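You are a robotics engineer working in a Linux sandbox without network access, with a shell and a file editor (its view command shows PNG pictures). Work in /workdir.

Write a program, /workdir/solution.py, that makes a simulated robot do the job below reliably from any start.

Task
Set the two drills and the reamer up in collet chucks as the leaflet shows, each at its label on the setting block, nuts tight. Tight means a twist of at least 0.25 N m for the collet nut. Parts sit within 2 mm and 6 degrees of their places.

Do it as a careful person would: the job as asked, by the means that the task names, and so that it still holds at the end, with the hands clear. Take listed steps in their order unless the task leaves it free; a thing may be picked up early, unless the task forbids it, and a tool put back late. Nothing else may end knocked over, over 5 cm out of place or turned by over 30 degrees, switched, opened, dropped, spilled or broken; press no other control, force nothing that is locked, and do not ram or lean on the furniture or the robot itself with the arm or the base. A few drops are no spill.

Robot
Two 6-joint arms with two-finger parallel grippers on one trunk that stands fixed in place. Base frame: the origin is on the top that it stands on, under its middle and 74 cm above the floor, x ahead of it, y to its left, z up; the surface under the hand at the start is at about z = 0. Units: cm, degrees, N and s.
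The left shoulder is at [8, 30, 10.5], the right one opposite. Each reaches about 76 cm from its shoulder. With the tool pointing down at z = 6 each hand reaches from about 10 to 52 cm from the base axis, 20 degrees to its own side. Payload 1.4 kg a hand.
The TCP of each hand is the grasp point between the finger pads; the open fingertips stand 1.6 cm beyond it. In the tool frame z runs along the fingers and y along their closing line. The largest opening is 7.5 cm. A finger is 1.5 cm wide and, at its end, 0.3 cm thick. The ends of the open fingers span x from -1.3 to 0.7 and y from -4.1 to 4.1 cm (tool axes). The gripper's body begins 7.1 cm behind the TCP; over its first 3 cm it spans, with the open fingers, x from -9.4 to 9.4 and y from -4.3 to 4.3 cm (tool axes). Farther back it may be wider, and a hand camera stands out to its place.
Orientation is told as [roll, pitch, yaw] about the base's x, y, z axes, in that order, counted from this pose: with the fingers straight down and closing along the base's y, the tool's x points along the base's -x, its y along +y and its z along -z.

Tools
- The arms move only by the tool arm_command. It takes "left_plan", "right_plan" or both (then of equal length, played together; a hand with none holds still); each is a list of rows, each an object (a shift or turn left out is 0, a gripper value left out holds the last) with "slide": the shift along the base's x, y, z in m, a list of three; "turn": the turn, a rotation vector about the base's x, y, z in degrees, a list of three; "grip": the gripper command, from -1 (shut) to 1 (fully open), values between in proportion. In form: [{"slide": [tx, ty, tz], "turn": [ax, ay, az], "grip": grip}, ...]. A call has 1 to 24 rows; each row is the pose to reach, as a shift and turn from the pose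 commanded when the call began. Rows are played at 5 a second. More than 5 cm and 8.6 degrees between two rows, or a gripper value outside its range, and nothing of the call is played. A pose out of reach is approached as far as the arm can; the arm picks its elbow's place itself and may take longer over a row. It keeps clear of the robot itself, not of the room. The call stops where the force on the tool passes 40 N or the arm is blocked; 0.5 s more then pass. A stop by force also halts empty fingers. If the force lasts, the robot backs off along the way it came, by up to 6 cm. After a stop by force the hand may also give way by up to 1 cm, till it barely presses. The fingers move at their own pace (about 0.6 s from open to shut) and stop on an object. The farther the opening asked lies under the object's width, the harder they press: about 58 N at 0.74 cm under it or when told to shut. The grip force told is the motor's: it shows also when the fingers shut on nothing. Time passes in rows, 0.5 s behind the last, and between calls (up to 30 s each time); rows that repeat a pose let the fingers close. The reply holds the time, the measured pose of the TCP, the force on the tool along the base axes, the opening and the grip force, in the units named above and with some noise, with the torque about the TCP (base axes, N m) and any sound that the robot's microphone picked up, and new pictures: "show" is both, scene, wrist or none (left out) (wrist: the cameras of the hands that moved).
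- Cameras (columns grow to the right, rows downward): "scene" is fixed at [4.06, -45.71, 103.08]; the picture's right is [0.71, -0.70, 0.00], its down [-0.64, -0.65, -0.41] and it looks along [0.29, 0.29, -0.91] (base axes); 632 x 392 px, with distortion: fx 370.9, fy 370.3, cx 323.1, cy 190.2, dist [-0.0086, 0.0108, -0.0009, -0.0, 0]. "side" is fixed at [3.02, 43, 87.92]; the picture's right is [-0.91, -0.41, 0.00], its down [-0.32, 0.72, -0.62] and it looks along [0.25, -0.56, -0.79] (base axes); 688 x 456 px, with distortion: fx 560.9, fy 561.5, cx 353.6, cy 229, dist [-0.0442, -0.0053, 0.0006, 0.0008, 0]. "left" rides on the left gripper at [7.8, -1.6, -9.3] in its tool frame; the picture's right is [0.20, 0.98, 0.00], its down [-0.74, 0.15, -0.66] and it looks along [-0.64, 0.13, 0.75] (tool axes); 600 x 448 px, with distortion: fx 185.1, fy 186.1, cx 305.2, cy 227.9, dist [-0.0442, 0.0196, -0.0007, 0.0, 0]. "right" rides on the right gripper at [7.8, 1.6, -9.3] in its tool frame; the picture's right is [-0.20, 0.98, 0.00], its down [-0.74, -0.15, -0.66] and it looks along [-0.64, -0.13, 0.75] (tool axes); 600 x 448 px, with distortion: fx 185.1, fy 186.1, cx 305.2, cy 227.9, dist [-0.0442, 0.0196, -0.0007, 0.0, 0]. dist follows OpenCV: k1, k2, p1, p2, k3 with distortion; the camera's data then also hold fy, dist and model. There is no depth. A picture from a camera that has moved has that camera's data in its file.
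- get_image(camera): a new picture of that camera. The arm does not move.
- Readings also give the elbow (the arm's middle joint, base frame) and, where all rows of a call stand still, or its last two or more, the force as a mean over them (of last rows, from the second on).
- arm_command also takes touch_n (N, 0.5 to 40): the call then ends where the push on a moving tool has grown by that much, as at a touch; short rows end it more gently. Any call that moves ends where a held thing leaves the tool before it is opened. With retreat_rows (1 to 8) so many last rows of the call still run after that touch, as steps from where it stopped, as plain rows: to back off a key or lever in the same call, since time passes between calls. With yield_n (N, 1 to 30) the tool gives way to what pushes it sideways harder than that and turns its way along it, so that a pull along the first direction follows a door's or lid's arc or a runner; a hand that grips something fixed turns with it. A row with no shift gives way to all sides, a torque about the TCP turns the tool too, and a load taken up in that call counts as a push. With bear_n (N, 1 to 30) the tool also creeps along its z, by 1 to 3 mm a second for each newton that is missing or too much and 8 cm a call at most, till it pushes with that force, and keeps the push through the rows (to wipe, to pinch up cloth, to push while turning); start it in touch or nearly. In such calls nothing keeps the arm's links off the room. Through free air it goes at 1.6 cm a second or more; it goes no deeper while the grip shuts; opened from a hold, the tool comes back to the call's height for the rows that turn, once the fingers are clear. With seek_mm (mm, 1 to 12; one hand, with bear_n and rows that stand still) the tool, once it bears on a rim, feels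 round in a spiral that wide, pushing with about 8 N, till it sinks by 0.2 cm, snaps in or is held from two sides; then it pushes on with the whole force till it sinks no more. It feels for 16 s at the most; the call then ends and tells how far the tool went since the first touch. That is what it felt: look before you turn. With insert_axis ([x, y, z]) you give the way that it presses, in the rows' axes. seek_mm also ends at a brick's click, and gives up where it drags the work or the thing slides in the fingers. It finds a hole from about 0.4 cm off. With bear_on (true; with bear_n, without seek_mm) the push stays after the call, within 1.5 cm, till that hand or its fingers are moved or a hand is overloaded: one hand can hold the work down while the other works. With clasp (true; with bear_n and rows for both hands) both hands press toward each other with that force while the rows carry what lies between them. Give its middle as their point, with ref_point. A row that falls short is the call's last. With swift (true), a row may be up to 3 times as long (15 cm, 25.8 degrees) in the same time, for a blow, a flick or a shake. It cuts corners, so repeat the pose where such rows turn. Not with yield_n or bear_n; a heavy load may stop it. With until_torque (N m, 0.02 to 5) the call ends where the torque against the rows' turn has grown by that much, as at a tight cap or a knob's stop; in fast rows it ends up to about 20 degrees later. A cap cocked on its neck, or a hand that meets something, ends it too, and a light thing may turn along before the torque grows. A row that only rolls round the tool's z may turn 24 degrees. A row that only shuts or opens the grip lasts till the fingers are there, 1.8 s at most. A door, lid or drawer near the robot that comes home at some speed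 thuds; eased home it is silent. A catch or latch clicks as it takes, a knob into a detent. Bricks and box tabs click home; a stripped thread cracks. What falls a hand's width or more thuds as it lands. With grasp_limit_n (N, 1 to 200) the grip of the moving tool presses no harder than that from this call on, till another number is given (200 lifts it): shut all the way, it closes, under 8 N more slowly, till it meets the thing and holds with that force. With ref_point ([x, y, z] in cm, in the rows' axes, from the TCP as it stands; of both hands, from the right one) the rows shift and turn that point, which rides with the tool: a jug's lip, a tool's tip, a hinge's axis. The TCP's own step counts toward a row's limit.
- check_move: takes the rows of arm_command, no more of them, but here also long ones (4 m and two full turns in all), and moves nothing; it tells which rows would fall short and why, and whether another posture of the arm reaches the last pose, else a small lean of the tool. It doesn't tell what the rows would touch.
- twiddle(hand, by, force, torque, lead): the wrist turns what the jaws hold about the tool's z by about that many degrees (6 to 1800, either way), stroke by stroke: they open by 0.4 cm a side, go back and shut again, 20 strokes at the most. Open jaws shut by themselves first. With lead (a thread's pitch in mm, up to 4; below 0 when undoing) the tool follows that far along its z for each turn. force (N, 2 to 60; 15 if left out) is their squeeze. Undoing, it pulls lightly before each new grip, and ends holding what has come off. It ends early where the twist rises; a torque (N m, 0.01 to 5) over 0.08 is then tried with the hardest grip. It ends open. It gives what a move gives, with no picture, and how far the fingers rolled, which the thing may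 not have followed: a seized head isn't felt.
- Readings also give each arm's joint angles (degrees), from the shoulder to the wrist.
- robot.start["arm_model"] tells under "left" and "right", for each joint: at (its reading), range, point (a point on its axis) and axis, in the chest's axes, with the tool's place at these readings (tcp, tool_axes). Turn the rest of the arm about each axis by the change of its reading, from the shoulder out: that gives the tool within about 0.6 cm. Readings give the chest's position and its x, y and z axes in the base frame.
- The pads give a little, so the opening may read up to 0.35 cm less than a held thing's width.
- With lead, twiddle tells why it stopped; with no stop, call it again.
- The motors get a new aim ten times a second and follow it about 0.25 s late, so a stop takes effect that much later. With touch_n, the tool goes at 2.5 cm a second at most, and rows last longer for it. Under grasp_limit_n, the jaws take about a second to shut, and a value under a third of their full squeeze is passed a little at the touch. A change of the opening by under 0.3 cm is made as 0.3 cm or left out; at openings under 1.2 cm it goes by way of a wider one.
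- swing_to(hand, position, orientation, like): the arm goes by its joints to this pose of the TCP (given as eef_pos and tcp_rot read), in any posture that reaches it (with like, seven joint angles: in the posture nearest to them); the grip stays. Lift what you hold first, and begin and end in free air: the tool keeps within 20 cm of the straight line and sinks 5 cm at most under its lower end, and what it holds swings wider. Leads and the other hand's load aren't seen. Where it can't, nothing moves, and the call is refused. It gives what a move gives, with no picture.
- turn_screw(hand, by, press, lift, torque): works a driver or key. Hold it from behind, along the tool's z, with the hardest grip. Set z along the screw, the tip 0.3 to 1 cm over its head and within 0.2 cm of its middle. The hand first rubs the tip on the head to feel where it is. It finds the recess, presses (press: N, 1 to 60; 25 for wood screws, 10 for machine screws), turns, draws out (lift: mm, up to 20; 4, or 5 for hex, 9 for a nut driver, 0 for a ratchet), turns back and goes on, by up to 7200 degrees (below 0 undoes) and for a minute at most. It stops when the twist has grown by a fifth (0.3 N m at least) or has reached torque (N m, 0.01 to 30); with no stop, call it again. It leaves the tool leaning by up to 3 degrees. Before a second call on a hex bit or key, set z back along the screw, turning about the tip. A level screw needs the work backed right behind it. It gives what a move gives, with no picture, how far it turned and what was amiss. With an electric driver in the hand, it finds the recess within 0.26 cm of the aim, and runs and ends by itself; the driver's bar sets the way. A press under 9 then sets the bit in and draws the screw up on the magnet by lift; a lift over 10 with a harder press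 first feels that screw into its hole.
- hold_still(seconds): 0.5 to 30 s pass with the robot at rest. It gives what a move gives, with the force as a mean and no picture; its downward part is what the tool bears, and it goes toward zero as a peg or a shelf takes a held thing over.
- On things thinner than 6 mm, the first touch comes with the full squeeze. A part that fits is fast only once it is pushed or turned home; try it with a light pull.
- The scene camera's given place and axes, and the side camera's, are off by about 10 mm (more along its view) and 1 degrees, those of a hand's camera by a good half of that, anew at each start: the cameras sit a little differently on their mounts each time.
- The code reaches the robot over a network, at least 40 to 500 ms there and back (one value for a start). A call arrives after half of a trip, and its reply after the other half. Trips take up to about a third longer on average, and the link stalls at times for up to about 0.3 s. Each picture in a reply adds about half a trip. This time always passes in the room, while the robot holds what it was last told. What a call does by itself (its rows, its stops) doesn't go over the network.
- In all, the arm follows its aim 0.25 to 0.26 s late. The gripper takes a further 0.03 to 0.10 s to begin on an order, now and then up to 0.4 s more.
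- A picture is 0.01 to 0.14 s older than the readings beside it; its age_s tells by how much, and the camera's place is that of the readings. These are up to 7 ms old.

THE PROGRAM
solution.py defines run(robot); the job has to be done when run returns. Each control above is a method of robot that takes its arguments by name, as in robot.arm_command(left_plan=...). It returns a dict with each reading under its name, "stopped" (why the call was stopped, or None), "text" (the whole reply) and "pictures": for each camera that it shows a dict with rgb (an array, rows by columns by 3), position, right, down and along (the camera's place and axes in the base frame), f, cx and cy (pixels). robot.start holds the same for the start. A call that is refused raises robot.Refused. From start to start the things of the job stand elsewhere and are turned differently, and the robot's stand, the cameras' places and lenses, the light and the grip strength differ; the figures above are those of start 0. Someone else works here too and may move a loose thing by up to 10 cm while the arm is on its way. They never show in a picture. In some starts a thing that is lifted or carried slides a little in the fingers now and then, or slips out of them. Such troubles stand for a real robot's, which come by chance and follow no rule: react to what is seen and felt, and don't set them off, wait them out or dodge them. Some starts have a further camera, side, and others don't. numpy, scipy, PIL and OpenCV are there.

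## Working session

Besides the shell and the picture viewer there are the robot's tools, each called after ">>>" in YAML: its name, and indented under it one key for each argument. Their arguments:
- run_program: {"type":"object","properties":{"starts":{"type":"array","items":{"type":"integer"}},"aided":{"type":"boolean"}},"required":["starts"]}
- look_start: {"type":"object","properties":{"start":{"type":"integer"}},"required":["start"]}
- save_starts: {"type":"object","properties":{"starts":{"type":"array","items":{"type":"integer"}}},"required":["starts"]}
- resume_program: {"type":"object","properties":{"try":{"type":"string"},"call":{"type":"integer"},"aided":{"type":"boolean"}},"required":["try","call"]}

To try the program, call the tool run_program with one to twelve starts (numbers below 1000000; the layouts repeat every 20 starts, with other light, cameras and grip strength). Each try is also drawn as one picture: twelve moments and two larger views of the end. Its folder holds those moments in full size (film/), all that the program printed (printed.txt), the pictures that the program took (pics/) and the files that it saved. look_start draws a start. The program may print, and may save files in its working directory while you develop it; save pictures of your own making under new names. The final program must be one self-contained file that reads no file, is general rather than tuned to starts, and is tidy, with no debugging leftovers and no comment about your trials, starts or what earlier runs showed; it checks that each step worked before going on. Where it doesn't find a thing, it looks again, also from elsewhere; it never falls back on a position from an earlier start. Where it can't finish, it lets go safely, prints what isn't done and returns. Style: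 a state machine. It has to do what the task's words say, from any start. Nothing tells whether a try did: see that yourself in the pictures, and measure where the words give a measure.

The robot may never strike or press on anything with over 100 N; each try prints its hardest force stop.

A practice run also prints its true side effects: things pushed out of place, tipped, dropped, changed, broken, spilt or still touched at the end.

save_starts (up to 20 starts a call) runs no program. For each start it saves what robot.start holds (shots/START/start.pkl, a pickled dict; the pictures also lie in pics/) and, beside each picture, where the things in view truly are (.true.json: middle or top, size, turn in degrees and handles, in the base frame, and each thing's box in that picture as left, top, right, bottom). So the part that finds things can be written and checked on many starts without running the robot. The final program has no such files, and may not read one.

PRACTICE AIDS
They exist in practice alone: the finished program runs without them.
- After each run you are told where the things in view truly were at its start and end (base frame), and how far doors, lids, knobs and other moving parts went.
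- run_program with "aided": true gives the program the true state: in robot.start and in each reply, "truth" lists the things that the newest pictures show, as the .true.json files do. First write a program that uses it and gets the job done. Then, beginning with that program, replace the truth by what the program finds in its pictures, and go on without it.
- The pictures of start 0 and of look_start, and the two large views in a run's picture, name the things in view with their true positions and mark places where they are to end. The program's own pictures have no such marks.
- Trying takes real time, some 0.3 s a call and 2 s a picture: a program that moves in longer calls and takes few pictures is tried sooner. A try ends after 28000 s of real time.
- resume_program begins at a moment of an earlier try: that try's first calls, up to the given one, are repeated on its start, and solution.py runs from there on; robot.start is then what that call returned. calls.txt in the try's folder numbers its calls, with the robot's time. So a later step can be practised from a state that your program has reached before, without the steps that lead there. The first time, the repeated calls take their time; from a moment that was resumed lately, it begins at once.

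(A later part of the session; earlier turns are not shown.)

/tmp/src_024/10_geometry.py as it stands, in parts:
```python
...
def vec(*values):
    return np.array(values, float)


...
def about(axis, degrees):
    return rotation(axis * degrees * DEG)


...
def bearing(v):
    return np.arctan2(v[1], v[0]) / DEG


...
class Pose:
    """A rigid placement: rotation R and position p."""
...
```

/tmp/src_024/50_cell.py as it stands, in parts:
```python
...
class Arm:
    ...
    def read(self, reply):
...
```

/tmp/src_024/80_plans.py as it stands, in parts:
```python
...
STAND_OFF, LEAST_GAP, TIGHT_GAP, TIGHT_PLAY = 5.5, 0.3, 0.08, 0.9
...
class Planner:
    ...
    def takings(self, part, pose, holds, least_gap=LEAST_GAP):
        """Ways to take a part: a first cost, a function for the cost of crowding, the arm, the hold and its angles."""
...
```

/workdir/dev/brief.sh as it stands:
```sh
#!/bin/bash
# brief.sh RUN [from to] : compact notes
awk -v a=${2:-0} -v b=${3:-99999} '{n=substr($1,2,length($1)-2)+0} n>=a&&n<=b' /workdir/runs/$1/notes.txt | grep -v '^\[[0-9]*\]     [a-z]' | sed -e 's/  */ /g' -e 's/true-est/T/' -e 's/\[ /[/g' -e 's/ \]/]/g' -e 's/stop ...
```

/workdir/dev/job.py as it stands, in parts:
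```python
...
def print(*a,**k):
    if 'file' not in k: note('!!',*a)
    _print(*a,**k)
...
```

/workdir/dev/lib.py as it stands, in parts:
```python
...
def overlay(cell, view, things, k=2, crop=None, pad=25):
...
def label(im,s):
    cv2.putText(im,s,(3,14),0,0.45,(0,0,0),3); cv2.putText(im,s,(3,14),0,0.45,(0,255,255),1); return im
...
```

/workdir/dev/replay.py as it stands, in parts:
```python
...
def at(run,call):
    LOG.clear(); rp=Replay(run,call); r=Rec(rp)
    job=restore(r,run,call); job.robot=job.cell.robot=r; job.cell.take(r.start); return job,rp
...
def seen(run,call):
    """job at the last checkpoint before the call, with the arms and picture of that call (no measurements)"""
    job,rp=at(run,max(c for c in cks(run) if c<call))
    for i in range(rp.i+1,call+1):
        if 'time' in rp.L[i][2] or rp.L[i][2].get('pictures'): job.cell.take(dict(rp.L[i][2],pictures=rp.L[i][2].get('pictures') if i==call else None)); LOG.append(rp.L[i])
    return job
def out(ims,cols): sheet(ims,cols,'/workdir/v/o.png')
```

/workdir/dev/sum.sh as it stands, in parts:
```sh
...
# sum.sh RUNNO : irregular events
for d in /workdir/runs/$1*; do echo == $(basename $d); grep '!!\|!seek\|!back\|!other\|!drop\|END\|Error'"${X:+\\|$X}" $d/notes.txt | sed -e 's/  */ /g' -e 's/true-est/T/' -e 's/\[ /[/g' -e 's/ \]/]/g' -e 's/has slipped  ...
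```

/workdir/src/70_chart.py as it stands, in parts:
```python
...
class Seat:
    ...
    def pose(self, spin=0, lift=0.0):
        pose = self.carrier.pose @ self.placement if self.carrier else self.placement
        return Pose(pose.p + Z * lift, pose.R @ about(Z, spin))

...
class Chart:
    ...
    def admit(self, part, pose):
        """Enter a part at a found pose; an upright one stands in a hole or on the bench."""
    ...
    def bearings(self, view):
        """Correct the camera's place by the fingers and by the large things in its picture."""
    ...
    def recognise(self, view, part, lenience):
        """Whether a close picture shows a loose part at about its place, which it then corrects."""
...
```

```bash
cd /workdir; cat dev/lib.py; cat src/30_vision.py | sed -n 1,212p
```

```text
# loads src/*.py into this namespace + debug helpers
import os; os.environ['OPENBLAS_NUM_THREADS']='1'
import glob as _g, sys, pickle, time
for _f in sorted(_g.glob('/workdir/src/*.py')):
    exec(compile(open(_f).read(), _f, 'exec'))
sys.path.insert(0,'/workdir/dev')
from mos import load, sheet
np.set_printoptions(precision=2, suppress=True, linewidth=200)
class Fake:
    def __init__(self, start): self.start = start
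def overlay(cell, view, things, k=2, crop=None, pad=25):
    im = np.clip(view.image*1.25,0,255).astype(np.uint8)[:, :, ::-1]
    allu=[]
    pts=[]
    for t in things:
        P = view.camera.pose.inverse @ t.pose
        e = t.shape.outline(P.local(np.zeros(3)))
        e = e[view.frames(P @ e[:, :3])]
        if not len(e): continue
        h = cell.hidden(view.camera, t.pose @ e[:, :3], [t])
        for s in getattr(t.shape,'solids',[]): h |= s.hides(P.local(np.zeros(3)), e[:, :3], -0.07)
        u = view.pixels(P @ e[~h, :3]); pts.append(u)
        u2 = view.pixels(P @ (e[~h, :3]+0.01*e[~h,3:6])); 
        if crop is t: allu.append(view.pixels(P @ e[:, :3]))
    x0=y0=0
    if allu:
        a=np.vstack(allu); c=(a.min(0)+a.max(0))/2; r=(a.max(0)-a.min(0)).max()/2+pad
        x0,y0=(c-r).astype(int); n=int(2*r)
        im=cv2.copyMakeBorder(im,400,400,400,400,0)[y0+400:y0+400+n,x0+400:x0+400+n]
        k=k/n
    im = cv2.resize(im, None, fx=k, fy=k, interpolation=cv2.INTER_CUBIC)
    for u in pts:
        for x, y in u: cv2.circle(im, (int(((x-x0+.5)*k-.5)*8), int(((y-y0+.5)*k-.5)*8)), 9, (0,255,0), -1, cv2.LINE_AA, 3)
    return im
def label(im,s):
    cv2.putText(im,s,(3,14),0,0.45,(0,0,0),3); cv2.putText(im,s,(3,14),0,0.45,(0,255,255),1); return im
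SHAPES={'collet chuck':CHUCK,'collet nut':NUT,'large collet':COLLETS[0],'small collet':COLLETS[1],'medium collet':COLLETS[2],'spot drill':TOOLS[0],'twist drill':TOOLS[1],'reamer':TOOLS[2],'chuck stand':CHUCK_STAND,'drill stand':TOOL_STAND,'leaflet':LEAFLET}
def truth_of(log):
    T={}
    for n,k,o in log:
        for t in o.get('truth',[]): T[(t['name'],tuple(t['centre']))]=t
    return list(T.values())
def true_pose(t):
    s=SHAPES[t['name']]
    return Pose(np.array(t['centre'])-Z*(s.height/2 if s is not NUT else 1.3), about(Z,t['yaw']))
# ---------------------------------------------------------------- pictures

def grid(xs, ys, step, z=0.0):
    return np.stack(np.meshgrid(np.arange(xs[0], xs[1] + 1e-6, step), np.arange(ys[0], ys[1] + 1e-6, step), [z]), -1).reshape(-1, 3)


class View:
    """One picture with its lens; the colours are scaled by those of the bench top."""
    BENCH = vec(78, 95, 115)

    def __init__(self, camera, picture, posture):
        self.camera, self.posture, self.eye = camera, posture, camera.pose.p
        self.size = vec(*np.shape(picture['rgb'])[1::-1])
        self.focal = vec(picture['f'], picture.get('fy', picture['f']))
        self.middle = vec(picture['cx'], picture['cy'])
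        self.dist = np.array(picture.get('dist', np.zeros(5)), float)
        self.image = np.asarray(picture['rgb'], np.float32)
        self.image *= (self.BENCH / self.bench_colour()).astype(np.float32)
        self.blurs = {0: self.image}

    def bench_colour(self):
        """The bluest wide patch of the bench in view; failing that, what this camera saw before."""
        points = self.camera.pose.local(grid((0, 56), (-66, 50), 1.0))
        colours = sample(self.image, self.pixels(points[self.frames(points)])) + 1
        if len(colours) > 300:
            blueness = np.log(colours[:, 2] / colours[:, 0])
            top = np.percentile(blueness, 85)
            if self.camera.bench is None or top > np.log(self.camera.bench[2] / self.camera.bench[0]) - 0.1:
                self.camera.bench = np.median(colours[np.abs(blueness - top + 0.03) < 0.08], 0)
        return self.BENCH if self.camera.bench is None else self.camera.bench

    def tint_maps(self, shaded):
        """How well each pixel passes for each tint, from -1 to 1; where shaded, dark means darker."""
        red, green, blue = np.log((self.blurred(0.6) + 4) / (self.BENCH + 4).astype(np.float32)).transpose(2, 0, 1)
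        light, warm = (red + green + blue) / 3, red - blue
        black, neutral = np.tanh((-0.9 - light) / 0.15), np.tanh((warm - 0.13) / 0.06)
        solid = np.maximum(np.tanh((np.abs(warm) - 0.15) / 0.06), black)
        dark = np.maximum(black, np.minimum(neutral, np.tanh((-0.3 * shaded - light) / (0.2 + 0.15 * shaded))))
        return np.stack([-solid, solid, solid, np.minimum(neutral, np.tanh((light - 0.05) / 0.15)), dark,
                         np.tanh((red - green - 0.3 * (green - blue) - 0.35) / 0.08), np.tanh((-warm - 0.13) / 0.06),
                         np.tanh((green - blue - 0.47) / 0.1)])

    def blurred(self, sigma):
        if sigma not in self.blurs:
            self.blurs[sigma] = cv2.GaussianBlur(self.image, (0, 0), sigma)
        return self.blurs[sigma]

    def pixels(self, points):
        """Where points given in the camera's frame appear."""
        depth = np.maximum(points[..., 2], 0.01)
        x, y = np.clip(points[..., 0] / depth, -4, 4), np.clip(points[..., 1] / depth, -4, 4)
        k1, k2, p1, p2, k3 = self.dist
        r = x * x + y * y
        bent = np.minimum(r, 4.5)
        scale = 1 + bent * (k1 + bent * (k2 + bent * k3))
        return np.stack([x * scale + 2 * p1 * x * y + p2 * (r + 2 * x * x),
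                         y * scale + p1 * (r + 2 * y * y) + 2 * p2 * x * y], -1) * self.focal + self.middle

    def values(self, image, points):
        """What an image laid over this picture holds at points of the base frame."""
        return sample(image, self.pixels(self.camera.pose.local(points)))

    def frames(self, points, border=4):
        """Which points given in the camera's frame fall inside the picture."""
        uv = self.pixels(points)
        ahead = (points[..., 2] > 2) & (np.abs(points[..., :2]).max(-1) < 2 * points[..., 2])
        return ahead & (uv > border).all(-1) & (uv < self.size - 1 - border).all(-1)

    def ends(self):
        """Where the lines of sight through every fourth pixel meet the bench."""
        pose = self.camera.pose
        rays = self.rays(grid((1.5, self.size[0]), (1.5, self.size[1]), 4)[:, :2]) @ pose.R.T
        return pose.p + rays * (pose.p[2] / np.maximum(-rays[:, 2], 0.1))[:, None]

    def spread(self, values, grow):
        """A picture of values that are given for every fourth pixel, with the high ones grown."""
        small = values.astype(np.float32).reshape(int((self.size[1] + 2.5) / 4), -1)
        return cv2.dilate(cv2.resize(small, tuple(self.size.astype(int))), np.ones((grow, grow)))

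    def rays(self, uv):
        matrix = np.array([[self.focal[0], 0, self.middle[0]], [0, self.focal[1], self.middle[1]], [0, 0, 1]])
        flat = cv2.undistortPointsIter(np.asarray(uv, float).reshape(-1, 1, 2), matrix, self.dist,
                                       None, None, (3, 30, 1e-5))[:, 0]
        return np.c_[flat, np.ones(len(flat))]


def sample(image, uv):
    """The image's values at any array of pixel places."""
    flat = np.asarray(uv, np.float32).reshape(-1, 2)
    grid = np.resize(flat, (len(flat) // 1024 + 1, 1024, 2))
    values = cv2.remap(image, grid, None, cv2.INTER_LINEAR, borderMode=cv2.BORDER_REPLICATE)
    return values.reshape(-1, *image.shape[2:])[:len(flat)].reshape(uv.shape[:-1] + image.shape[2:])


def contrast(step, change):
    """How well colour steps across edges agree with the expected change."""
    signed = np.maximum(np.einsum('...c,...c', step, change), 0)
    return np.where(change.any(-1), signed, np.sqrt(np.einsum('...c,...c', step, step)))


@dataclass
class Fit:
    """A shape laid over a picture."""
    pose: Pose                 # of the shape, in the camera's frame
    offset: np.ndarray         # from the expected pose, in units of its uncertainty
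    information: np.ndarray    # what the edges tell about that offset
    support: float             # the share of its outline that lies on edges
    length: float              # of the outline in view, in pixels


def merit(fit):
    return fit.support - 0.004 * fit.offset @ fit.offset if fit else 0.0


class Aligner:
    """Fits a shape's outline to a picture, starting from an uncertain pose."""
    SWELL = 0.35

    def __init__(self, view, shape, pose, spread, hidden):
        self.view, self.shape, self.pose, self.spread, self.hidden = view, shape, pose, spread, hidden

    def placed(self, offset):
        return self.pose.nudged(self.spread @ offset)

    def seen_edges(self, pose):
        edges = self.shape.outline(pose.local(np.zeros(3)))
        edges = edges[self.view.frames(pose @ edges[:, :3])]
        return edges[~self.hidden(pose, edges[:, :3])] if len(edges) else edges

    def project(self, pose, edges):
        """Pixels, outward normals, pixels per cm along the edge, and pixel motion per offset."""
        steps = np.concatenate([np.zeros((1, len(edges), 3)), edges[None, :, 3:6],
                                np.broadcast_to(np.eye(3)[:, None], (3, len(edges), 3))])
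        uv = self.view.pixels(pose @ (edges[:, :3] + 0.01 * steps))
        along, slide = (uv[1] - uv[0]) * 100, (uv[2:] - uv[0]).transpose(1, 2, 0) * 100
        scale = np.linalg.norm(along, axis=1) + 1e-9
        normals = np.c_[-along[:, 1], along[:, 0]] / scale[:, None]
        motion = np.concatenate([slide, np.cross(edges[:, None, :3], slide)], 2) @ self.spread
        return uv[0], normals, scale, motion

    def search(self, edges, doubt, keep):
        """The most promising offsets, by sampling from coarse to fine."""
        edges = edges[::len(edges) // 130 + 1]
        uv, normals, _, motion = self.project(self.pose, edges)
        across = np.einsum('nk,nkj->nj', normals, motion)
        rng = np.random.default_rng(0)
        offsets = rng.standard_normal((int(np.clip(30 * doubt ** 2, 200, 2500)), 6)) * 1.3
        offsets[0] = 0
        for blur in [b for b in (3, 2) if doubt > 2 * b] + [1.2, 1.2]:
            places = uv + np.einsum('nkj,sj->snk', motion, offsets)
            image = self.view.blurred(blur)
            step = contrast(sample(image, places + normals * blur) - sample(image, places - normals * blur),
                            edges[:, 6:])
            score = (step / (step + 10)).mean(1) - 0.003 * (offsets ** 2).sum(1)
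            best = []
            for i in np.argsort(-score)[:300]:
                if all(np.abs(across @ (offsets[i] - other)).mean() > 0.6 * blur for other in best):
                    best.append(offsets[i])
                    if len(best) == 10:
                        break
            local = np.linalg.cholesky(np.linalg.inv(np.eye(6) + across.T @ across / len(uv) / (0.5 * blur) ** 2))
            offsets = np.vstack([best, np.repeat(best, 50, 0) + rng.standard_normal((50 * len(best), 6)) @ local.T])
        return best[:keep]

    def nearest_edges(self, uv, normals, change, sigma):
        """For each point the distance to the likeliest edge along its normal, and that edge's weight."""
        reach = int(max(5 * sigma, 5)) + 2
        steps = np.arange(-reach, reach + 1) * 0.5
        places = uv[:, None] + steps[:, None] * normals[:, None]
        along = (normals[:, ::-1] * (1, -1))[:, None]
        profile = sample(self.view.image, np.stack([places - along, places, places + along])).mean(0)
        slope = contrast(profile[:, 2:] - profile[:, :-2], change[:, None])
        before, peak, after, steps = slope[:, :-2], slope[:, 1:-1], slope[:, 2:], steps[2:-2]
        score = ((peak >= before) & (peak > after)) * peak / (peak + 12) * np.exp(-0.5 * (steps / sigma) ** 2)
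        at = np.arange(len(uv)), score.argmax(1)
        before, peak, after = before[at], peak[at], after[at]
        distance = steps[at[1]] + np.clip(0.25 * (before - after) / np.minimum(before - 2 * peak + after, -1e-6), -1, 1)
        return distance, (score[at] > 0) * peak ** 2 / (peak ** 2 + 40)

    def refine(self, offset, sigmas):
        """Pull the outline onto the edges. It may also swell as a whole, since blur shifts them."""
        edges = self.seen_edges(self.placed(offset))
        if len(edges) < 8:
            return None
        state = np.r_[offset, 0]
        for sigma in sigmas:
            pose = self.placed(state[:6])
            uv, normals, _, motion = self.project(pose, edges)
            pixels_per_cm = np.median(self.view.focal[0] / (pose @ edges[:, :3])[:, 2])
            sigma = np.hypot(sigma, 0.05 * pixels_per_cm)
            distance, weight = self.nearest_edges(uv + normals * state[6] * self.SWELL, normals, edges[:, 6:], sigma)
            gaps = np.linalg.norm(np.diff(uv, axis=0), axis=1)
            span = np.minimum(np.minimum(np.r_[gaps, 6], np.r_[6, gaps]), 6) + 0.01
            weight = weight / (1 + (distance / (0.7 * sigma)) ** 2) ** 2
            trust = weight * span / max(12, span.sum() / 40) / 0.25 ** 2
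            across = np.c_[np.einsum('nk,nkj->nj', normals, motion), np.full(len(uv), self.SWELL)]
            told = across.T @ (across * trust[:, None])
            state = state + np.linalg.solve(told + np.eye(7), across.T @ (trust * distance) - state)
        information = told[:6, :6] - np.outer(told[6, :6], told[6, :6]) / (told[6, 6] + 1)
        return Fit(self.placed(state[:6]), state[:6], information, (weight @ span) / span.sum(), span.sum())

    def run(self, tries=3):
        edges = self.seen_edges(self.pose)
        if len(edges) < 8:
            return None
        _, normals, _, motion = self.project(self.pose, edges)
        doubt = np.sqrt((np.einsum('nk,nkj->nj', normals, motion) ** 2).sum(1).mean())
        starts = self.search(edges, doubt, tries) if doubt > 1.0 else [np.zeros(6)]
        fits = [self.refine(start, (2, 1.5, 1.2, 1, 1)) for start in starts]
        return max(filter(None, fits), key=merit, default=None)
```

```bash
cd /workdir; W=170 dev/brief.sh 025_start144 308 345 | grep -v 'peer\|hints' | head -50; python3 dev/strip.py 025_start144:308:3 2>&1 | tail -3; ls runs/025_start144/ck | sort -n | sed -n 35,70p | tr '\n' ' '
```

```text
[308] examine [38.6 -21.5 1.75] 4 0.2 small collet [38.6 -21.8 1.75] tilt 180
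[308] accept small collet [38.61 -21.72 1.75] yaw -0.0 tilt 179.1 T [0.09 -0.28 0.05] yaw -166.0 tilt 180 0.0
[308] == SEARCH t=892
[308] == CHOOSE t=892
[308] plan right small collet [38.61 -21.72 1.75] yaw -0.0 tilt 179.1 T [0.09 -0.28 0.05] yaw -166.0 tilt 180 -> None pitch 140 tilt 40
[308] == APPROACH t=892
[311] track r small collet [38.44 -21.85 1.75] yaw 0.0 tilt 177.4 T [0.26 -0.15 0.05] yaw -166.0 tilt 180 sup 0.46 len 223 off 1.2
[311] resemblance small collet -0.2
[311] !! approach: the small collet is not where it was
[311] == RECOVER t=926
[314] grip p [39.82 -25.82 6.09] w 6.06 F [0.24 -0.11 -0.07] T [0.01 0.02 0.]
[317] == SEARCH t=936
[317] == INSPECT t=936
[319] examine [38.6 -22.4 1.5] 2 0.11 small collet [38.6 -21.8 1.75] tilt 180
[321] examine [38.6 -21.8 1.75] 4 0.12 small collet [38.6 -21.8 1.75] tilt 180
[321] accept small collet [38.57 -21.81 1.75] yaw -0.0 tilt 178.6 T [0.13 -0.19 0.05] yaw -166.0 tilt 180 0.0
[321] == SEARCH t=957
[321] == CHOOSE t=957
[321] plan right small collet [38.57 -21.81 1.75] yaw -0.0 tilt 178.6 T [0.13 -0.19 0.05] yaw -166.0 tilt 180 -> None pitch 140 tilt 39
[321] == APPROACH t=957
[323] track r small collet [38.46 -21.84 1.77] yaw -0.0 tilt 178.3 T [0.24 -0.16 0.03] yaw -166.0 tilt 180 sup 0.40 len 228 off 2.2
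[323] resemblance small collet -0.19
[323] !! approach: the small collet is not where it was
[323] == RECOVER t=990
[326] grip p [39.96 -25.68 5.79] w 6.06 F [-0.08 0.35 -0.06] T [-0.03 0.01 -0.02]
[329] == SEARCH t=1000
[329] == INSPECT t=1000
[331] examine [38.6 -22.4 1.5] 2 0.15 small collet [38.6 -21.8 1.75] tilt 180
[331] accept small collet [38.55 -21.84 1.73] yaw -0.0 tilt 178.2 T [0.15 -0.16 0.07] yaw -166.0 tilt 180 0.0
[331] == SEARCH t=1009
[331] == CHOOSE t=1009
[331] plan right small collet [38.55 -21.84 1.73] yaw -0.0 tilt 178.2 T [0.15 -0.16 0.07] yaw -166.0 tilt 180 -> None pitch 140 tilt 39
[331] == APPROACH t=1009
[333] track r small collet [38.45 -21.84 1.76] yaw 0.0 tilt 177.8 T [0.25 -0.16 0.04] yaw -166.0 tilt 180 sup 0.47 len 225 off 2.3
[333] resemblance small collet -0.19
[333] !! approach: the small collet is not where it was
[333] == RECOVER t=1042
[336] grip p [39.76 -25.62 6.02] w 6.06 F [0.42 -0.03 0.01] T [-0.01 0.01 0.01]
[339] == SEARCH t=1052
[339] == INSPECT t=1052
[341] examine [38.6 -22.4 1.5] 2 0.16 small collet [38.6 -21.8 1.75] tilt 180
[341] accept small collet [38.56 -21.77 1.74] yaw -0.0 tilt 177.8 T [0.14 -0.23 0.06] yaw -166.0 tilt 180 0.0
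[341] == SEARCH t=1063
[341] == CHOOSE t=1063
[341] plan right small collet [38.56 -21.77 1.74] yaw -0.0 tilt 177.8 T [0.14 -0.23 0.06] yaw -166.0 tilt 180 -> None pitch 140 tilt 40
[341] == APPROACH t=1063
[342] track r small collet [38.45 -21.86 1.74] yaw 0.0 tilt 177.2 T [0.25 -0.14 0.06] yaw -166.0 tilt 180 sup 0.46 len 223 off 1.5
[342] resemblance small collet -0.21
[342] !! approach: the small collet is not where it was
[342] == RECOVER t=1091
    change = np.log((view.blurred(0.9) + 8) / (earlier.blurred(0.9) + 8)) * free[..., None]
                                               ^^^^^^^^^^^^^^^
AttributeError: 'NoneType' object has no attribute 'blurred'
109.pkl 111.pkl 113.pkl 117.pkl 122.pkl 127.pkl 132.pkl 142.pkl 147.pkl 148.pkl 152.pkl 153.pkl 156.pkl 158.pkl 159.pkl 163.pkl 164.pkl 165.pkl 167.pkl 170.pkl 176.pkl 181.pkl 186.pkl 191.pkl 196.pkl 208.pkl 213.pkl 214.pkl 215.pkl 219.pkl 220.pkl 243.pkl 248.pkl 251.pkl 255.pkl 258.pkl 
```

```bash
cd /workdir; cat dev/mos.py | head -40; python3 - <<'E'
exec(open('/workdir/dev/replay.py').read())
ims=[]
for c in (311,323,342):
    job=seen('025_start144',c); v=job.cell.views['right']; p=job.move.part
    job.chart.bearings(v)
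    print(job.chart.recognise(v,p,0))
    ims.append(label(overlay(job.cell,v,[],k=1),str(c)))
    im=overlay(job.cell,v,[p],k=448,crop=p,pad=30); ims.append(im)
out(ims,2)
E
```

```text
import sys,pickle,cv2,numpy as np,glob
class Lazy(dict):
    def __init__(s,p,f): dict.__init__(s,p); s.f=f
    def __missing__(s,k):
        if k=='rgb': return cv2.imread(s.f)[:,:,::-1].copy()
        raise KeyError(k)
def load(run):
    d=(glob.glob(f'/workdir/runs/{run}') or glob.glob(f'/workdir/runs/{run}*'))[0]
    L=pickle.load(open(glob.glob(d+'/**/log.pkl',recursive=True)[0],'rb'))
    files={c:sorted(glob.glob(d+'/pics/*_%s.png'%c),key=lambda f:int(f.split('/')[-1].split('_')[0])) for c in ('left','right','scene','side')}
    for n,k,o in L[::-1]:
        for c,p in list((o.get('pictures') or {}).items()):
            if 'png' in p: p['rgb']=cv2.imdecode(p.pop('png'),1)
            elif files[c]: o['pictures'][c]=Lazy(p,files[c].pop())
    return L
def pics(log):
    return {(i,c):p for i,(n,k,o) in enumerate(log) for c,p in (o.get('pictures') or {}).items()}
def sheet(ims,cols,out):
    h=max(i.shape[0] for i in ims); w=max(i.shape[1] for i in ims)
    ims=[cv2.copyMakeBorder(i,0,h-i.shape[0],0,w-i.shape[1],0) for i in ims]
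    while len(ims)%cols: ims.append(ims[0]*0)
    cv2.imwrite(out,np.vstack([np.hstack(ims[i:i+cols]) for i in range(0,len(ims),cols)]))
if __name__=='__main__':
    P=pics(load(sys.argv[1])); cols=int(sys.argv[2]); k=float(sys.argv[3]); ims=[]
    for a in sys.argv[4:]:
        f=a.split(':'); i=int(f[0].rstrip('lrsd')); cam={'l':'left','r':'right','s':'scene','d':'side'}.get(f[0][-1])
        p=[v for (j,c),v in P.items() if j==i and (cam is None or c==cam)][0]
        im=p['rgb'][:,:,::-1].copy()
        if len(f)>1: x0,y0,x1,y1=map(int,f[1].split(',')); im=im[y0:y1,x0:x1]
        kk=float(f[2]) if len(f)>2 else k
        im=cv2.resize(im,None,fx=kk,fy=kk,interpolation=cv2.INTER_CUBIC if kk>1 else cv2.INTER_AREA); cv2.putText(im,f[0],(3,18),0,0.6,(0,255,255),2); ims.append(im)
    sheet(ims,cols,'/workdir/v/o.png')
False
False
False
```

View /workdir/v/o.png

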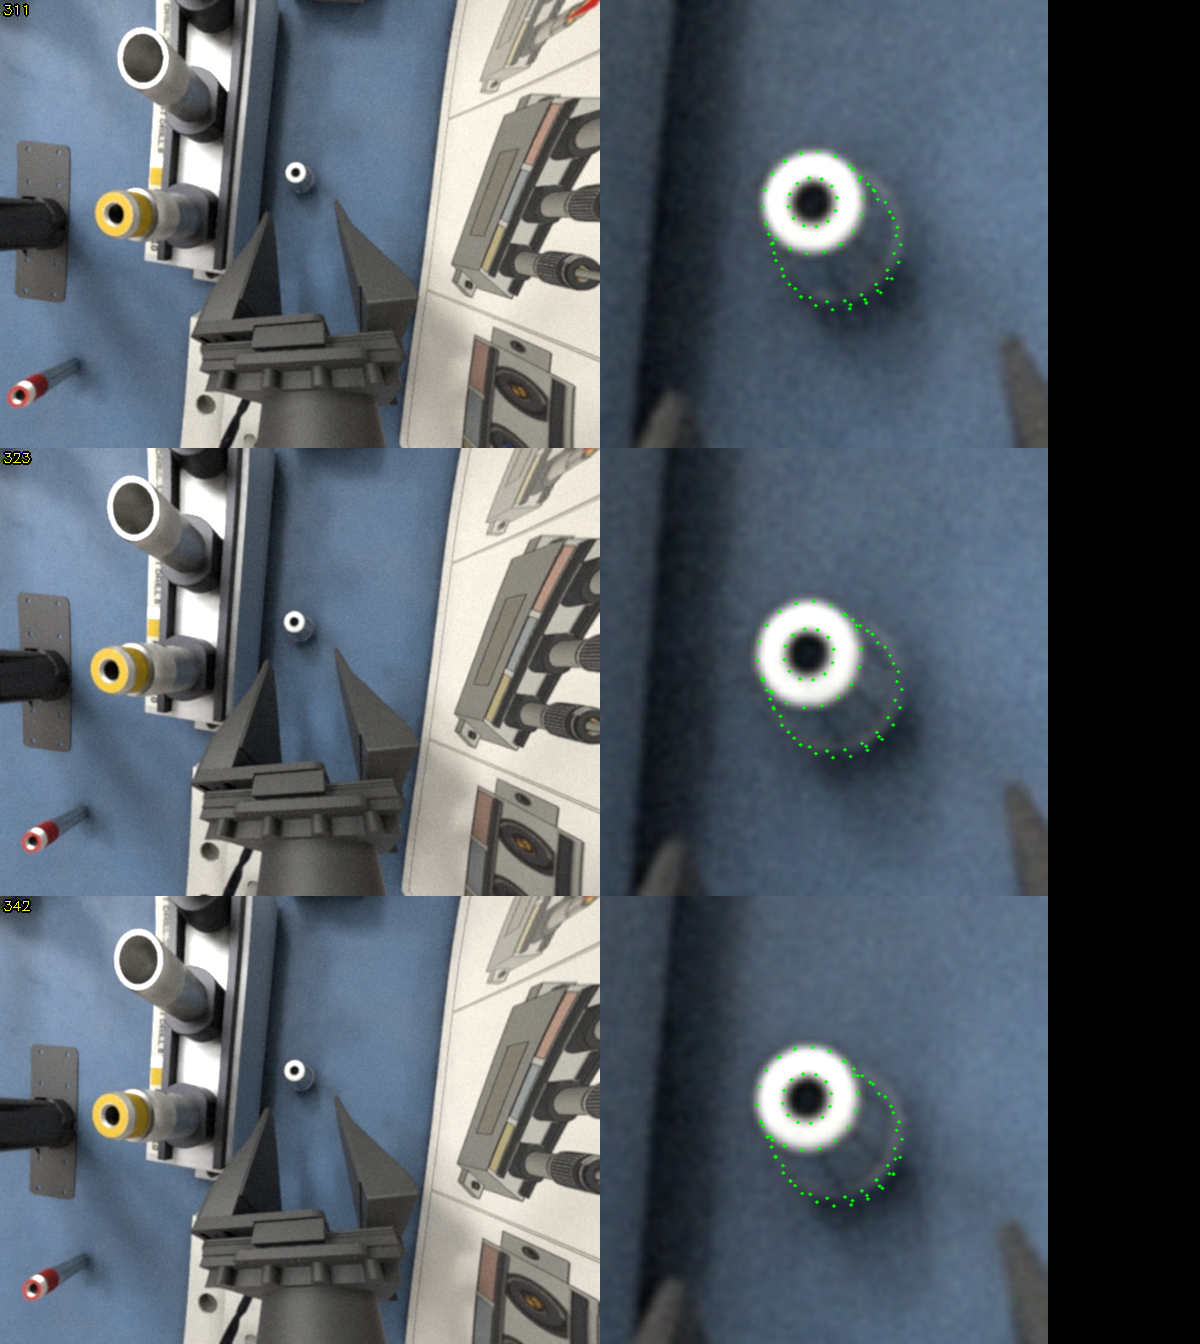

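```bash
cd /workdir; ls runs/025_start141/ck | sort -n | tail -22 | tr '\n' ' '; python3 - <<'E'
exec(open('/workdir/dev/replay.py').read())
job,rp=at('025_start141',260)
ch,pl=job.chart,job.planner
for t in job.cell.things: print(t.name,t.centre,'%.0f'%bearing(t.pose.R[:,0]))
part=[p for p in ch.parts if p.name=='small collet'][0]
print(part in job.cell.things, job.state)
if part not in job.cell.things: ch.admit(part,Pose(vec(37.0,-29.6,3.5),about(X,180)))
holds=[*part.kind.holds, *(replace(hold, play=TIGHT_PLAY) for hold in part.kind.holds)]
T=pl.takings(part,part.pose,holds,TIGHT_GAP)
print(len(T))
for c,cr,arm,hold,az,p in T:
    x=cr()
    if x<np.inf: print(round(c,1),round(x,1),arm.name,hold,round(az),p)
E
```

```text
211.pkl 214.pkl 218.pkl 221.pkl 225.pkl 229.pkl 232.pkl 236.pkl 241.pkl 251.pkl 255.pkl 258.pkl 260.pkl 264.pkl 266.pkl 270.pkl 274.pkl 278.pkl 282.pkl 285.pkl 287.pkl 289.pkl stand [-6.45  0.   35.  ] 0
block [ 30.39 -18.03   2.82] -91
leaflet [ 64.16 -15.69  13.25] -86
wall [ 74.03 -14.99  25.  ] -90
tool stand [ 41.67 -43.98   1.69] -72
chuck stand [39.55 11.92  2.29] 89
spot drill [ 46.48 -48.92   5.54] -0
twist drill [ 42.58 -37.15   5.53] -0
reamer [ 44.53 -43.03   5.53] -0
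chuck [ 31.2  -18.04   5.31] -91
chuck [ 31.22 -26.5    5.32] -92
nut [23.3   6.1   1.25] 0
nut [27.35 13.75  1.25] 0
nut [21.05 20.95  1.25] 0
chuck [31.38 -9.56  5.35] -89
medium collet [ 11.53 -31.89   1.11] 96
large collet [31.37 -9.56  9.25] -89
False State.RECOVER
208
0.7 1.0 right Hold(height=3.1, depth=np.float64(1.4), width=2.45, roll=0.0, play=2.1) 150 170
0.8 1.5 right Hold(height=3.1, depth=np.float64(1.4), width=2.45, roll=0.0, play=2.1) 165 170
0.8 1.5 right Hold(height=3.1, depth=np.float64(1.4), width=2.45, roll=0.0, play=2.1) 180 170
0.8 3.0 right Hold(height=3.1, depth=np.float64(1.4), width=2.45, roll=0.0, play=2.1) 195 170
0.6 1.2 right Hold(height=2.3, depth=np.float64(0.8), width=2.42, roll=0.0, play=2.1) 150 170
0.6 0.8 right Hold(height=2.3, depth=np.float64(0.8), width=2.42, roll=0.0, play=2.1) 165 170
0.7 0.8 right Hold(height=2.3, depth=np.float64(0.8), width=2.42, roll=0.0, play=2.1) 180 170
0.6 1.6 right Hold(height=2.3, depth=np.float64(0.8), width=2.42, roll=0.0, play=2.1) 195 170
2.7 1.9 right Hold(height=3.1, depth=np.float64(1.4), width=2.45, roll=0.0, play=0.9) 135 170
2.7 0.9 right Hold(height=3.1, depth=np.float64(1.4), width=2.45, roll=0.0, play=0.9) 150 170
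2.8 1.5 right Hold(height=3.1, depth=np.float64(1.4), width=2.45, roll=0.0, play=0.9) 165 170
2.8 1.5 right Hold(height=3.1, depth=np.float64(1.4), width=2.45, roll=0.0, play=0.9) 180 170
2.8 1.1 right Hold(height=3.1, depth=np.float64(1.4), width=2.45, roll=0.0, play=0.9) 195 170
2.5 2.3 right Hold(height=2.3, depth=np.float64(0.8), width=2.42, roll=0.0, play=0.9) 135 170
2.6 0.7 right Hold(height=2.3, depth=np.float64(0.8), width=2.42, roll=0.0, play=0.9) 150 170
2.6 0.8 right Hold(height=2.3, depth=np.float64(0.8), width=2.42, roll=0.0, play=0.9) 165 170
2.7 0.8 right Hold(height=2.3, depth=np.float64(0.8), width=2.42, roll=0.0, play=0.9) 180 170
2.6 0.8 right Hold(height=2.3, depth=np.float64(0.8), width=2.42, roll=0.0, play=0.9) 195 170
```

```bash
cd /workdir; for r in 149 150; do echo == $r; grep '!!\|!drop\|accept\|!other\|!seek\|END' runs/025_start$r/notes.txt | sed -e 's/  */ /g' -e 's/true-est/T/' | cut -c1-140 | head -60; done
```

```text
== 149
[13] accept nut [17.04 17.84 1.25] yaw 0.0 tilt 0.1 T [-0.24 0.46 0.05] yaw -14.0 tilt 0 0.0
[21] !drop chuck [34.72 -8.16 14.99] 9 21
[23] !! carry: the chuck has slipped out of the fingers
[31] accept chuck [32.09 -5.38 2.05] yaw -150.5 tilt 90.1 T [0.11 0.78 0.05] yaw -149.0 tilt 90 0.0
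[53] !drop chuck [32.97 -8.93 14.51] 18 26
[55] !! carry: the chuck has slipped out of the fingers
[62] accept chuck [ 39.53 -23.49 1.8 ] yaw 13.0 tilt 90.5 T [0.27 0.69 0.3 ] yaw 15.0 tilt 90 0.0
[154] !drop small collet [ 30.98 -32.49 16.93] 8 18
[156] !! carry: the small collet has slipped out of the fingers
[162] accept small collet [ 31.63 -31.91 1.09] yaw -93.7 tilt 80.3 T [0.47 0.91 0.01] yaw -128.0 tilt 81 0.0
[213] !drop reamer [ 27.77 -33.85 18.17] 9 12
[215] !! carry: the reamer has slipped out of the fingers
[221] accept reamer [ 10.72 -47.28 0.52] yaw 46.1 tilt 89.9 T [ 0.28 0.58 -0.02] yaw 47.0 tilt 90 3.85
[262] !drop twist drill [ 25.76 -23.71 17.62] 13 14
[264] !! carry: the twist drill has slipped out of the fingers
[274] accept twist drill [ 25.67 -23.72 11.65] yaw -92.1 tilt 0.3 T [0.33 0.72 0.05] yaw -53.0 tilt 0 0.0
[282] !drop spot drill [ 26.01 -15.1 19.82] 17 20
[284] !! carry: the spot drill has slipped out of the fingers
[301] accept spot drill [ 26.04 -15.19 11.55] yaw -91.5 tilt 0.2 T [-0.04 0.79 0.15] yaw -7.0 tilt 0 0.0
[310] !drop nut [29.03 4.63 13.6 ] 7 26
[312] !! carry: the nut has slipped out of the fingers
[320] accept nut [31.67 4.47 2.12] yaw -132.2 tilt 125.1 T [-0.17 1.03 0.08] yaw -101.0 tilt 123 0.0
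[326] !drop nut [30.37 -9.78 14.3 ] 5 17
[328] !! carry: the nut has slipped out of the fingers
[335] accept nut [28.15 2.32 2.07] yaw 150.4 tilt 92.0 T [0.15 0.78 0.03] yaw 152.0 tilt 90 0.0
[364] !seek 4 False
[372] !! insert: the nut does not go in
[394] !seek 4 False
[402] !! insert: the nut does not go in
[424] !seek 4 False
[432] !! insert: the nut does not go in
[433] !other seat None False
[435] !! carry: the nut cannot be made out between the fingers
[435] !other seat None False
[489] !seek 4 False
[503] !! insert: the nut does not go in
[546] !seek 4 False
[560] !! insert: the nut does not go in
[603] !seek 4 False
[619] !! insert: the nut does not go in
[619] !other seat None False
[676] !seek 4 False
[690] !! insert: the nut does not go in
[735] !seek 4 False
[751] !! insert: the nut does not go in
[783] !! insert: the right arm cannot reach along its way
[784] !other seat None False
[787] !! carry: the nut has slipped out of the fingers
[799] accept nut [ 26.25 -32.19 12.04] yaw 30.0 tilt 179.4 T [0.15 0.79 0.16] yaw 97.0 tilt 180 0.0
[978] END t=2678 cpu=263 rss=378
== 150
[12] accept nut [14.69 23.79 1.25] yaw -0.0 tilt 0.0 T [ 0.01 -0.09 0.05] yaw 142.0 tilt 0 0.0
[19] !drop chuck [ 30.72 -26.55 13. ] 10 13
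[21] !! carry: the chuck has slipped out of the fingers
[33] accept chuck [ 29.95 -22.26 7.16] yaw 38.9 tilt 70.7 T [ 0.15 -0.04 0.04] yaw 40.0 tilt 70 0.0
[95] !drop medium collet [ 25.02 -38.76 6.07] 1 10
[97] !! carry: the medium collet has slipped out of the fingers
[103] accept medium collet [ 28.02 -40.58 1.1 ] yaw 52.4 tilt 78.7 T [ 0.28 0.08 -0. ] yaw 62.0 tilt 81 0.0
[105] !! grasp: the medium collet is not where it was
[113] accept medium collet [ 28.09 -40.66 1.1 ] yaw 51.3 tilt 81.9 T [ 0.21 0.16 -0. ] yaw 62.0 tilt 81 0.0
[168] !drop large collet [ 34.23 -15.37 15.15] 9 15
[170] !! carry: the large collet has slipped out of the fingers
[176] accept large collet [ 35.76 -15.29 1.85] yaw 0.0 tilt 3.6 T [ 0.14 0.09 -0.05] yaw 67.0 tilt 0 0.0
[239] !drop spot drill [ 42.17 -35.38 15.57] 7 18
[241] !! carry: the spot drill has slipped out of the fingers
[247] accept spot drill [ 46.58 -36.58 0.58] yaw 55.8 tilt 90.5 T [0.12 0.18 0.02] yaw -124.0 tilt 90 1.5
[296] !drop nut [ 31.16 -21.38 22.29] 13 19
[298] !! carry: the nut has slipped out of the fingers
[312] accept nut [ 31.28 -22.12 6.84] yaw -0.2 tilt 27.8 T [0.12 0.12 0.06] yaw 9.0 tilt 29 0.0
[363] !! grasp: the hand does not get to the nut
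[370] !! grasp: the hand does not get to the nut
[378] !drop nut [ 30.66 -21.74 21.43] 24 28
[380] !! carry: the nut has slipped out of the fingers
[388] accept nut [ 20.54 -22.02 1.3 ] yaw 0.0 tilt 177.5 T [ 0.16 0.12 -0. ] yaw -16.0 tilt 180 0.0
[536] !! choose: the nut cannot be taken as it seems to lie
[556] !! search: no free way for the left arm
[662] !! choose: no nut has been found
[765] !! choose: no nut has been found
[872] !! choose: no nut has been found
[978] !! choose: no nut has been found
[978] !! Not done at the red label: no nut is set in
[979] END t=3818 cpu=787 rss=657
```

```bash
cd /workdir; W=170 dev/brief.sh 025_start149 335 372 | grep -v 'peer\|hints' | head -60; K=260 N=15 python3 dev/strip.py 025_start149:335:6 2>&1 | tail -3
```

```text
[335] examine [28.68 2.61 2.03] 2 0.41 nut [28.08 2.31 2.03] tilt 90
[335] accept nut [28.15 2.32 2.07] yaw 150.4 tilt 92.0 T [0.15 0.78 0.03] yaw 152.0 tilt 90 0.0
[335] == SEARCH t=1042
[335] == CHOOSE t=1042
[335] plan left nut [28.15 2.32 2.07] yaw 150.4 tilt 92.0 T [0.15 0.78 0.03] yaw 152.0 tilt 90 -> 2 pitch 90 tilt 30
[335] == APPROACH t=1042
[337] track l nut [28.13 2.32 2.09] yaw 150.2 tilt 92.0 T [0.17 0.78 0.01] yaw 152.0 tilt 90 sup 0.49 len 212 off 0.5
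[337] resemblance nut 0.71
[337] == GRASP t=1054
[338] track l nut [28.1 2.34 2.12] yaw 150.3 tilt 91.7 T [0.2 0.76 -0.02] yaw 152.0 tilt 90 sup 0.46 len 248 off 1.9
[338] resemblance nut 0.72
[339] play p [27.73 3.02 3.16] w 6.18 F [-1.67 1.12 3.31] T [0.08 0.1 -0.01]
[340] grip p [27.78 2.87 3.15] w 4.03 F [-0.84 1.08 2.25] T [0. 0. 0.]
[341] track l nut [27.46 2.32 4.66] yaw 152.2 tilt 89.0 T [0.54 1.08 -0.56] yaw 154.0 tilt 91 sup 0.59 len 256 off 2.5
[341] == CARRY t=1062
[343] watch None
[343] track l nut [26.01 -30.61 26.88] yaw 87.1 tilt 6.3 T [0.99 0.71 0.22] yaw 137.0 tilt 174 sup 0.55 len 282 off 1.0
[343] == INSERT t=1069
[348] load [1.54 16.24 6.32] F [0.7 -0.5 -0.4] w 4.03
[349] play p [25.47 -30.2 27.45] w 4.03 F [-0.7 -0.2 -0.1] T [0.02 0. -0.01]
[349] load [1.53 16.22 6.29] 0.0 F [-0.7 -0.2 -0.1] w 4.03
[350] watch None
[350] track l nut [26.13 -30.61 27.71] yaw 87.2 tilt 6.1 T [0.97 0.71 0.19] yaw 137.0 tilt 174 sup 0.59 len 267 off 0.1
[350] !back nut [26.13 -30.61 27.71] yaw 87.2 tilt 6.1 T [0.97 0.71 0.19] yaw 137.0 tilt 174
[355] load [1.56 16.94 6.16] F [-0.9 0.6 -0.4] w 4.03
[356] play p [25.54 -30.18 28.17] w 4.03 F [-0.1 0.9 -2.1] T [0.01 0.03 0.01]
[356] load [1.56 16.95 6.15] 0.0 F [-0.1 0.9 -2.1] w 4.03
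[357] watch None
[357] track l nut [26.05 -30.6 28.47] yaw 87.1 tilt 6.1 T [0.95 0.7 0.13] yaw 137.0 tilt 174 sup 0.61 len 267 off 0.1
[357] !back nut [26.05 -30.6 28.47] yaw 87.1 tilt 6.1 T [0.95 0.7 0.13] yaw 137.0 tilt 174
[362] load [1.53 17.97 6.53] F [0.4 0.3 -1.1] w 4.03
[363] play p [25.47 -30.18 29.19] w 4.03 F [0.3 1.1 -0.6] T [0.01 0. 0.03]
[363] load [1.53 17.97 6.53] 0.0 F [0.3 1.1 -0.6] w 4.03
[364] play p [25.58 -29.76 21.07] w 4.03 F [0.14 -0.83 -0.45] T [-0.01 0.02 -0.01]
[364] load [2.02 9.76 6.02] 0.0 F [0.14 -0.83 -0.45] w 4.03
[364] !seek 4 False
[365] watch None
[365] track l nut [26.19 -30.17 21.06] yaw 87.2 tilt 5.6 T [0.81 0.57 0.24] yaw 137.0 tilt 174 sup 0.56 len 267 off 0.2
[365] !back nut [26.19 -30.17 21.06] yaw 87.2 tilt 5.6 T [0.81 0.57 0.24] yaw 137.0 tilt 174
[370] load [1.23 9.88 3.07] F [0.4 1.5 -2.2] w 4.03
[371] play p [25.45 -30.62 21.13] w 4.03 F [0.2 1.2 -0.8] T [0.02 0.03 0.05]
[371] load [1.22 9.88 3.05] 0.0 F [0.2 1.2 -0.8] w 4.03
[372] watch None
[372] track l nut [26. -31.08 21.02] yaw 87.1 tilt 2.6 T [0.9 0.58 0.28] yaw 137.0 tilt 177 sup 0.58 len 267 off 0.1
[372] !back nut [26. -31.08 21.02] yaw 87.1 tilt 2.6 T [0.9 0.58 0.28] yaw 137.0 tilt 177
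[372] !! insert: the nut does not go in
[372] == RECOVER t=1122
[372] == CARRY t=1122
insert: the nut does not go in
```

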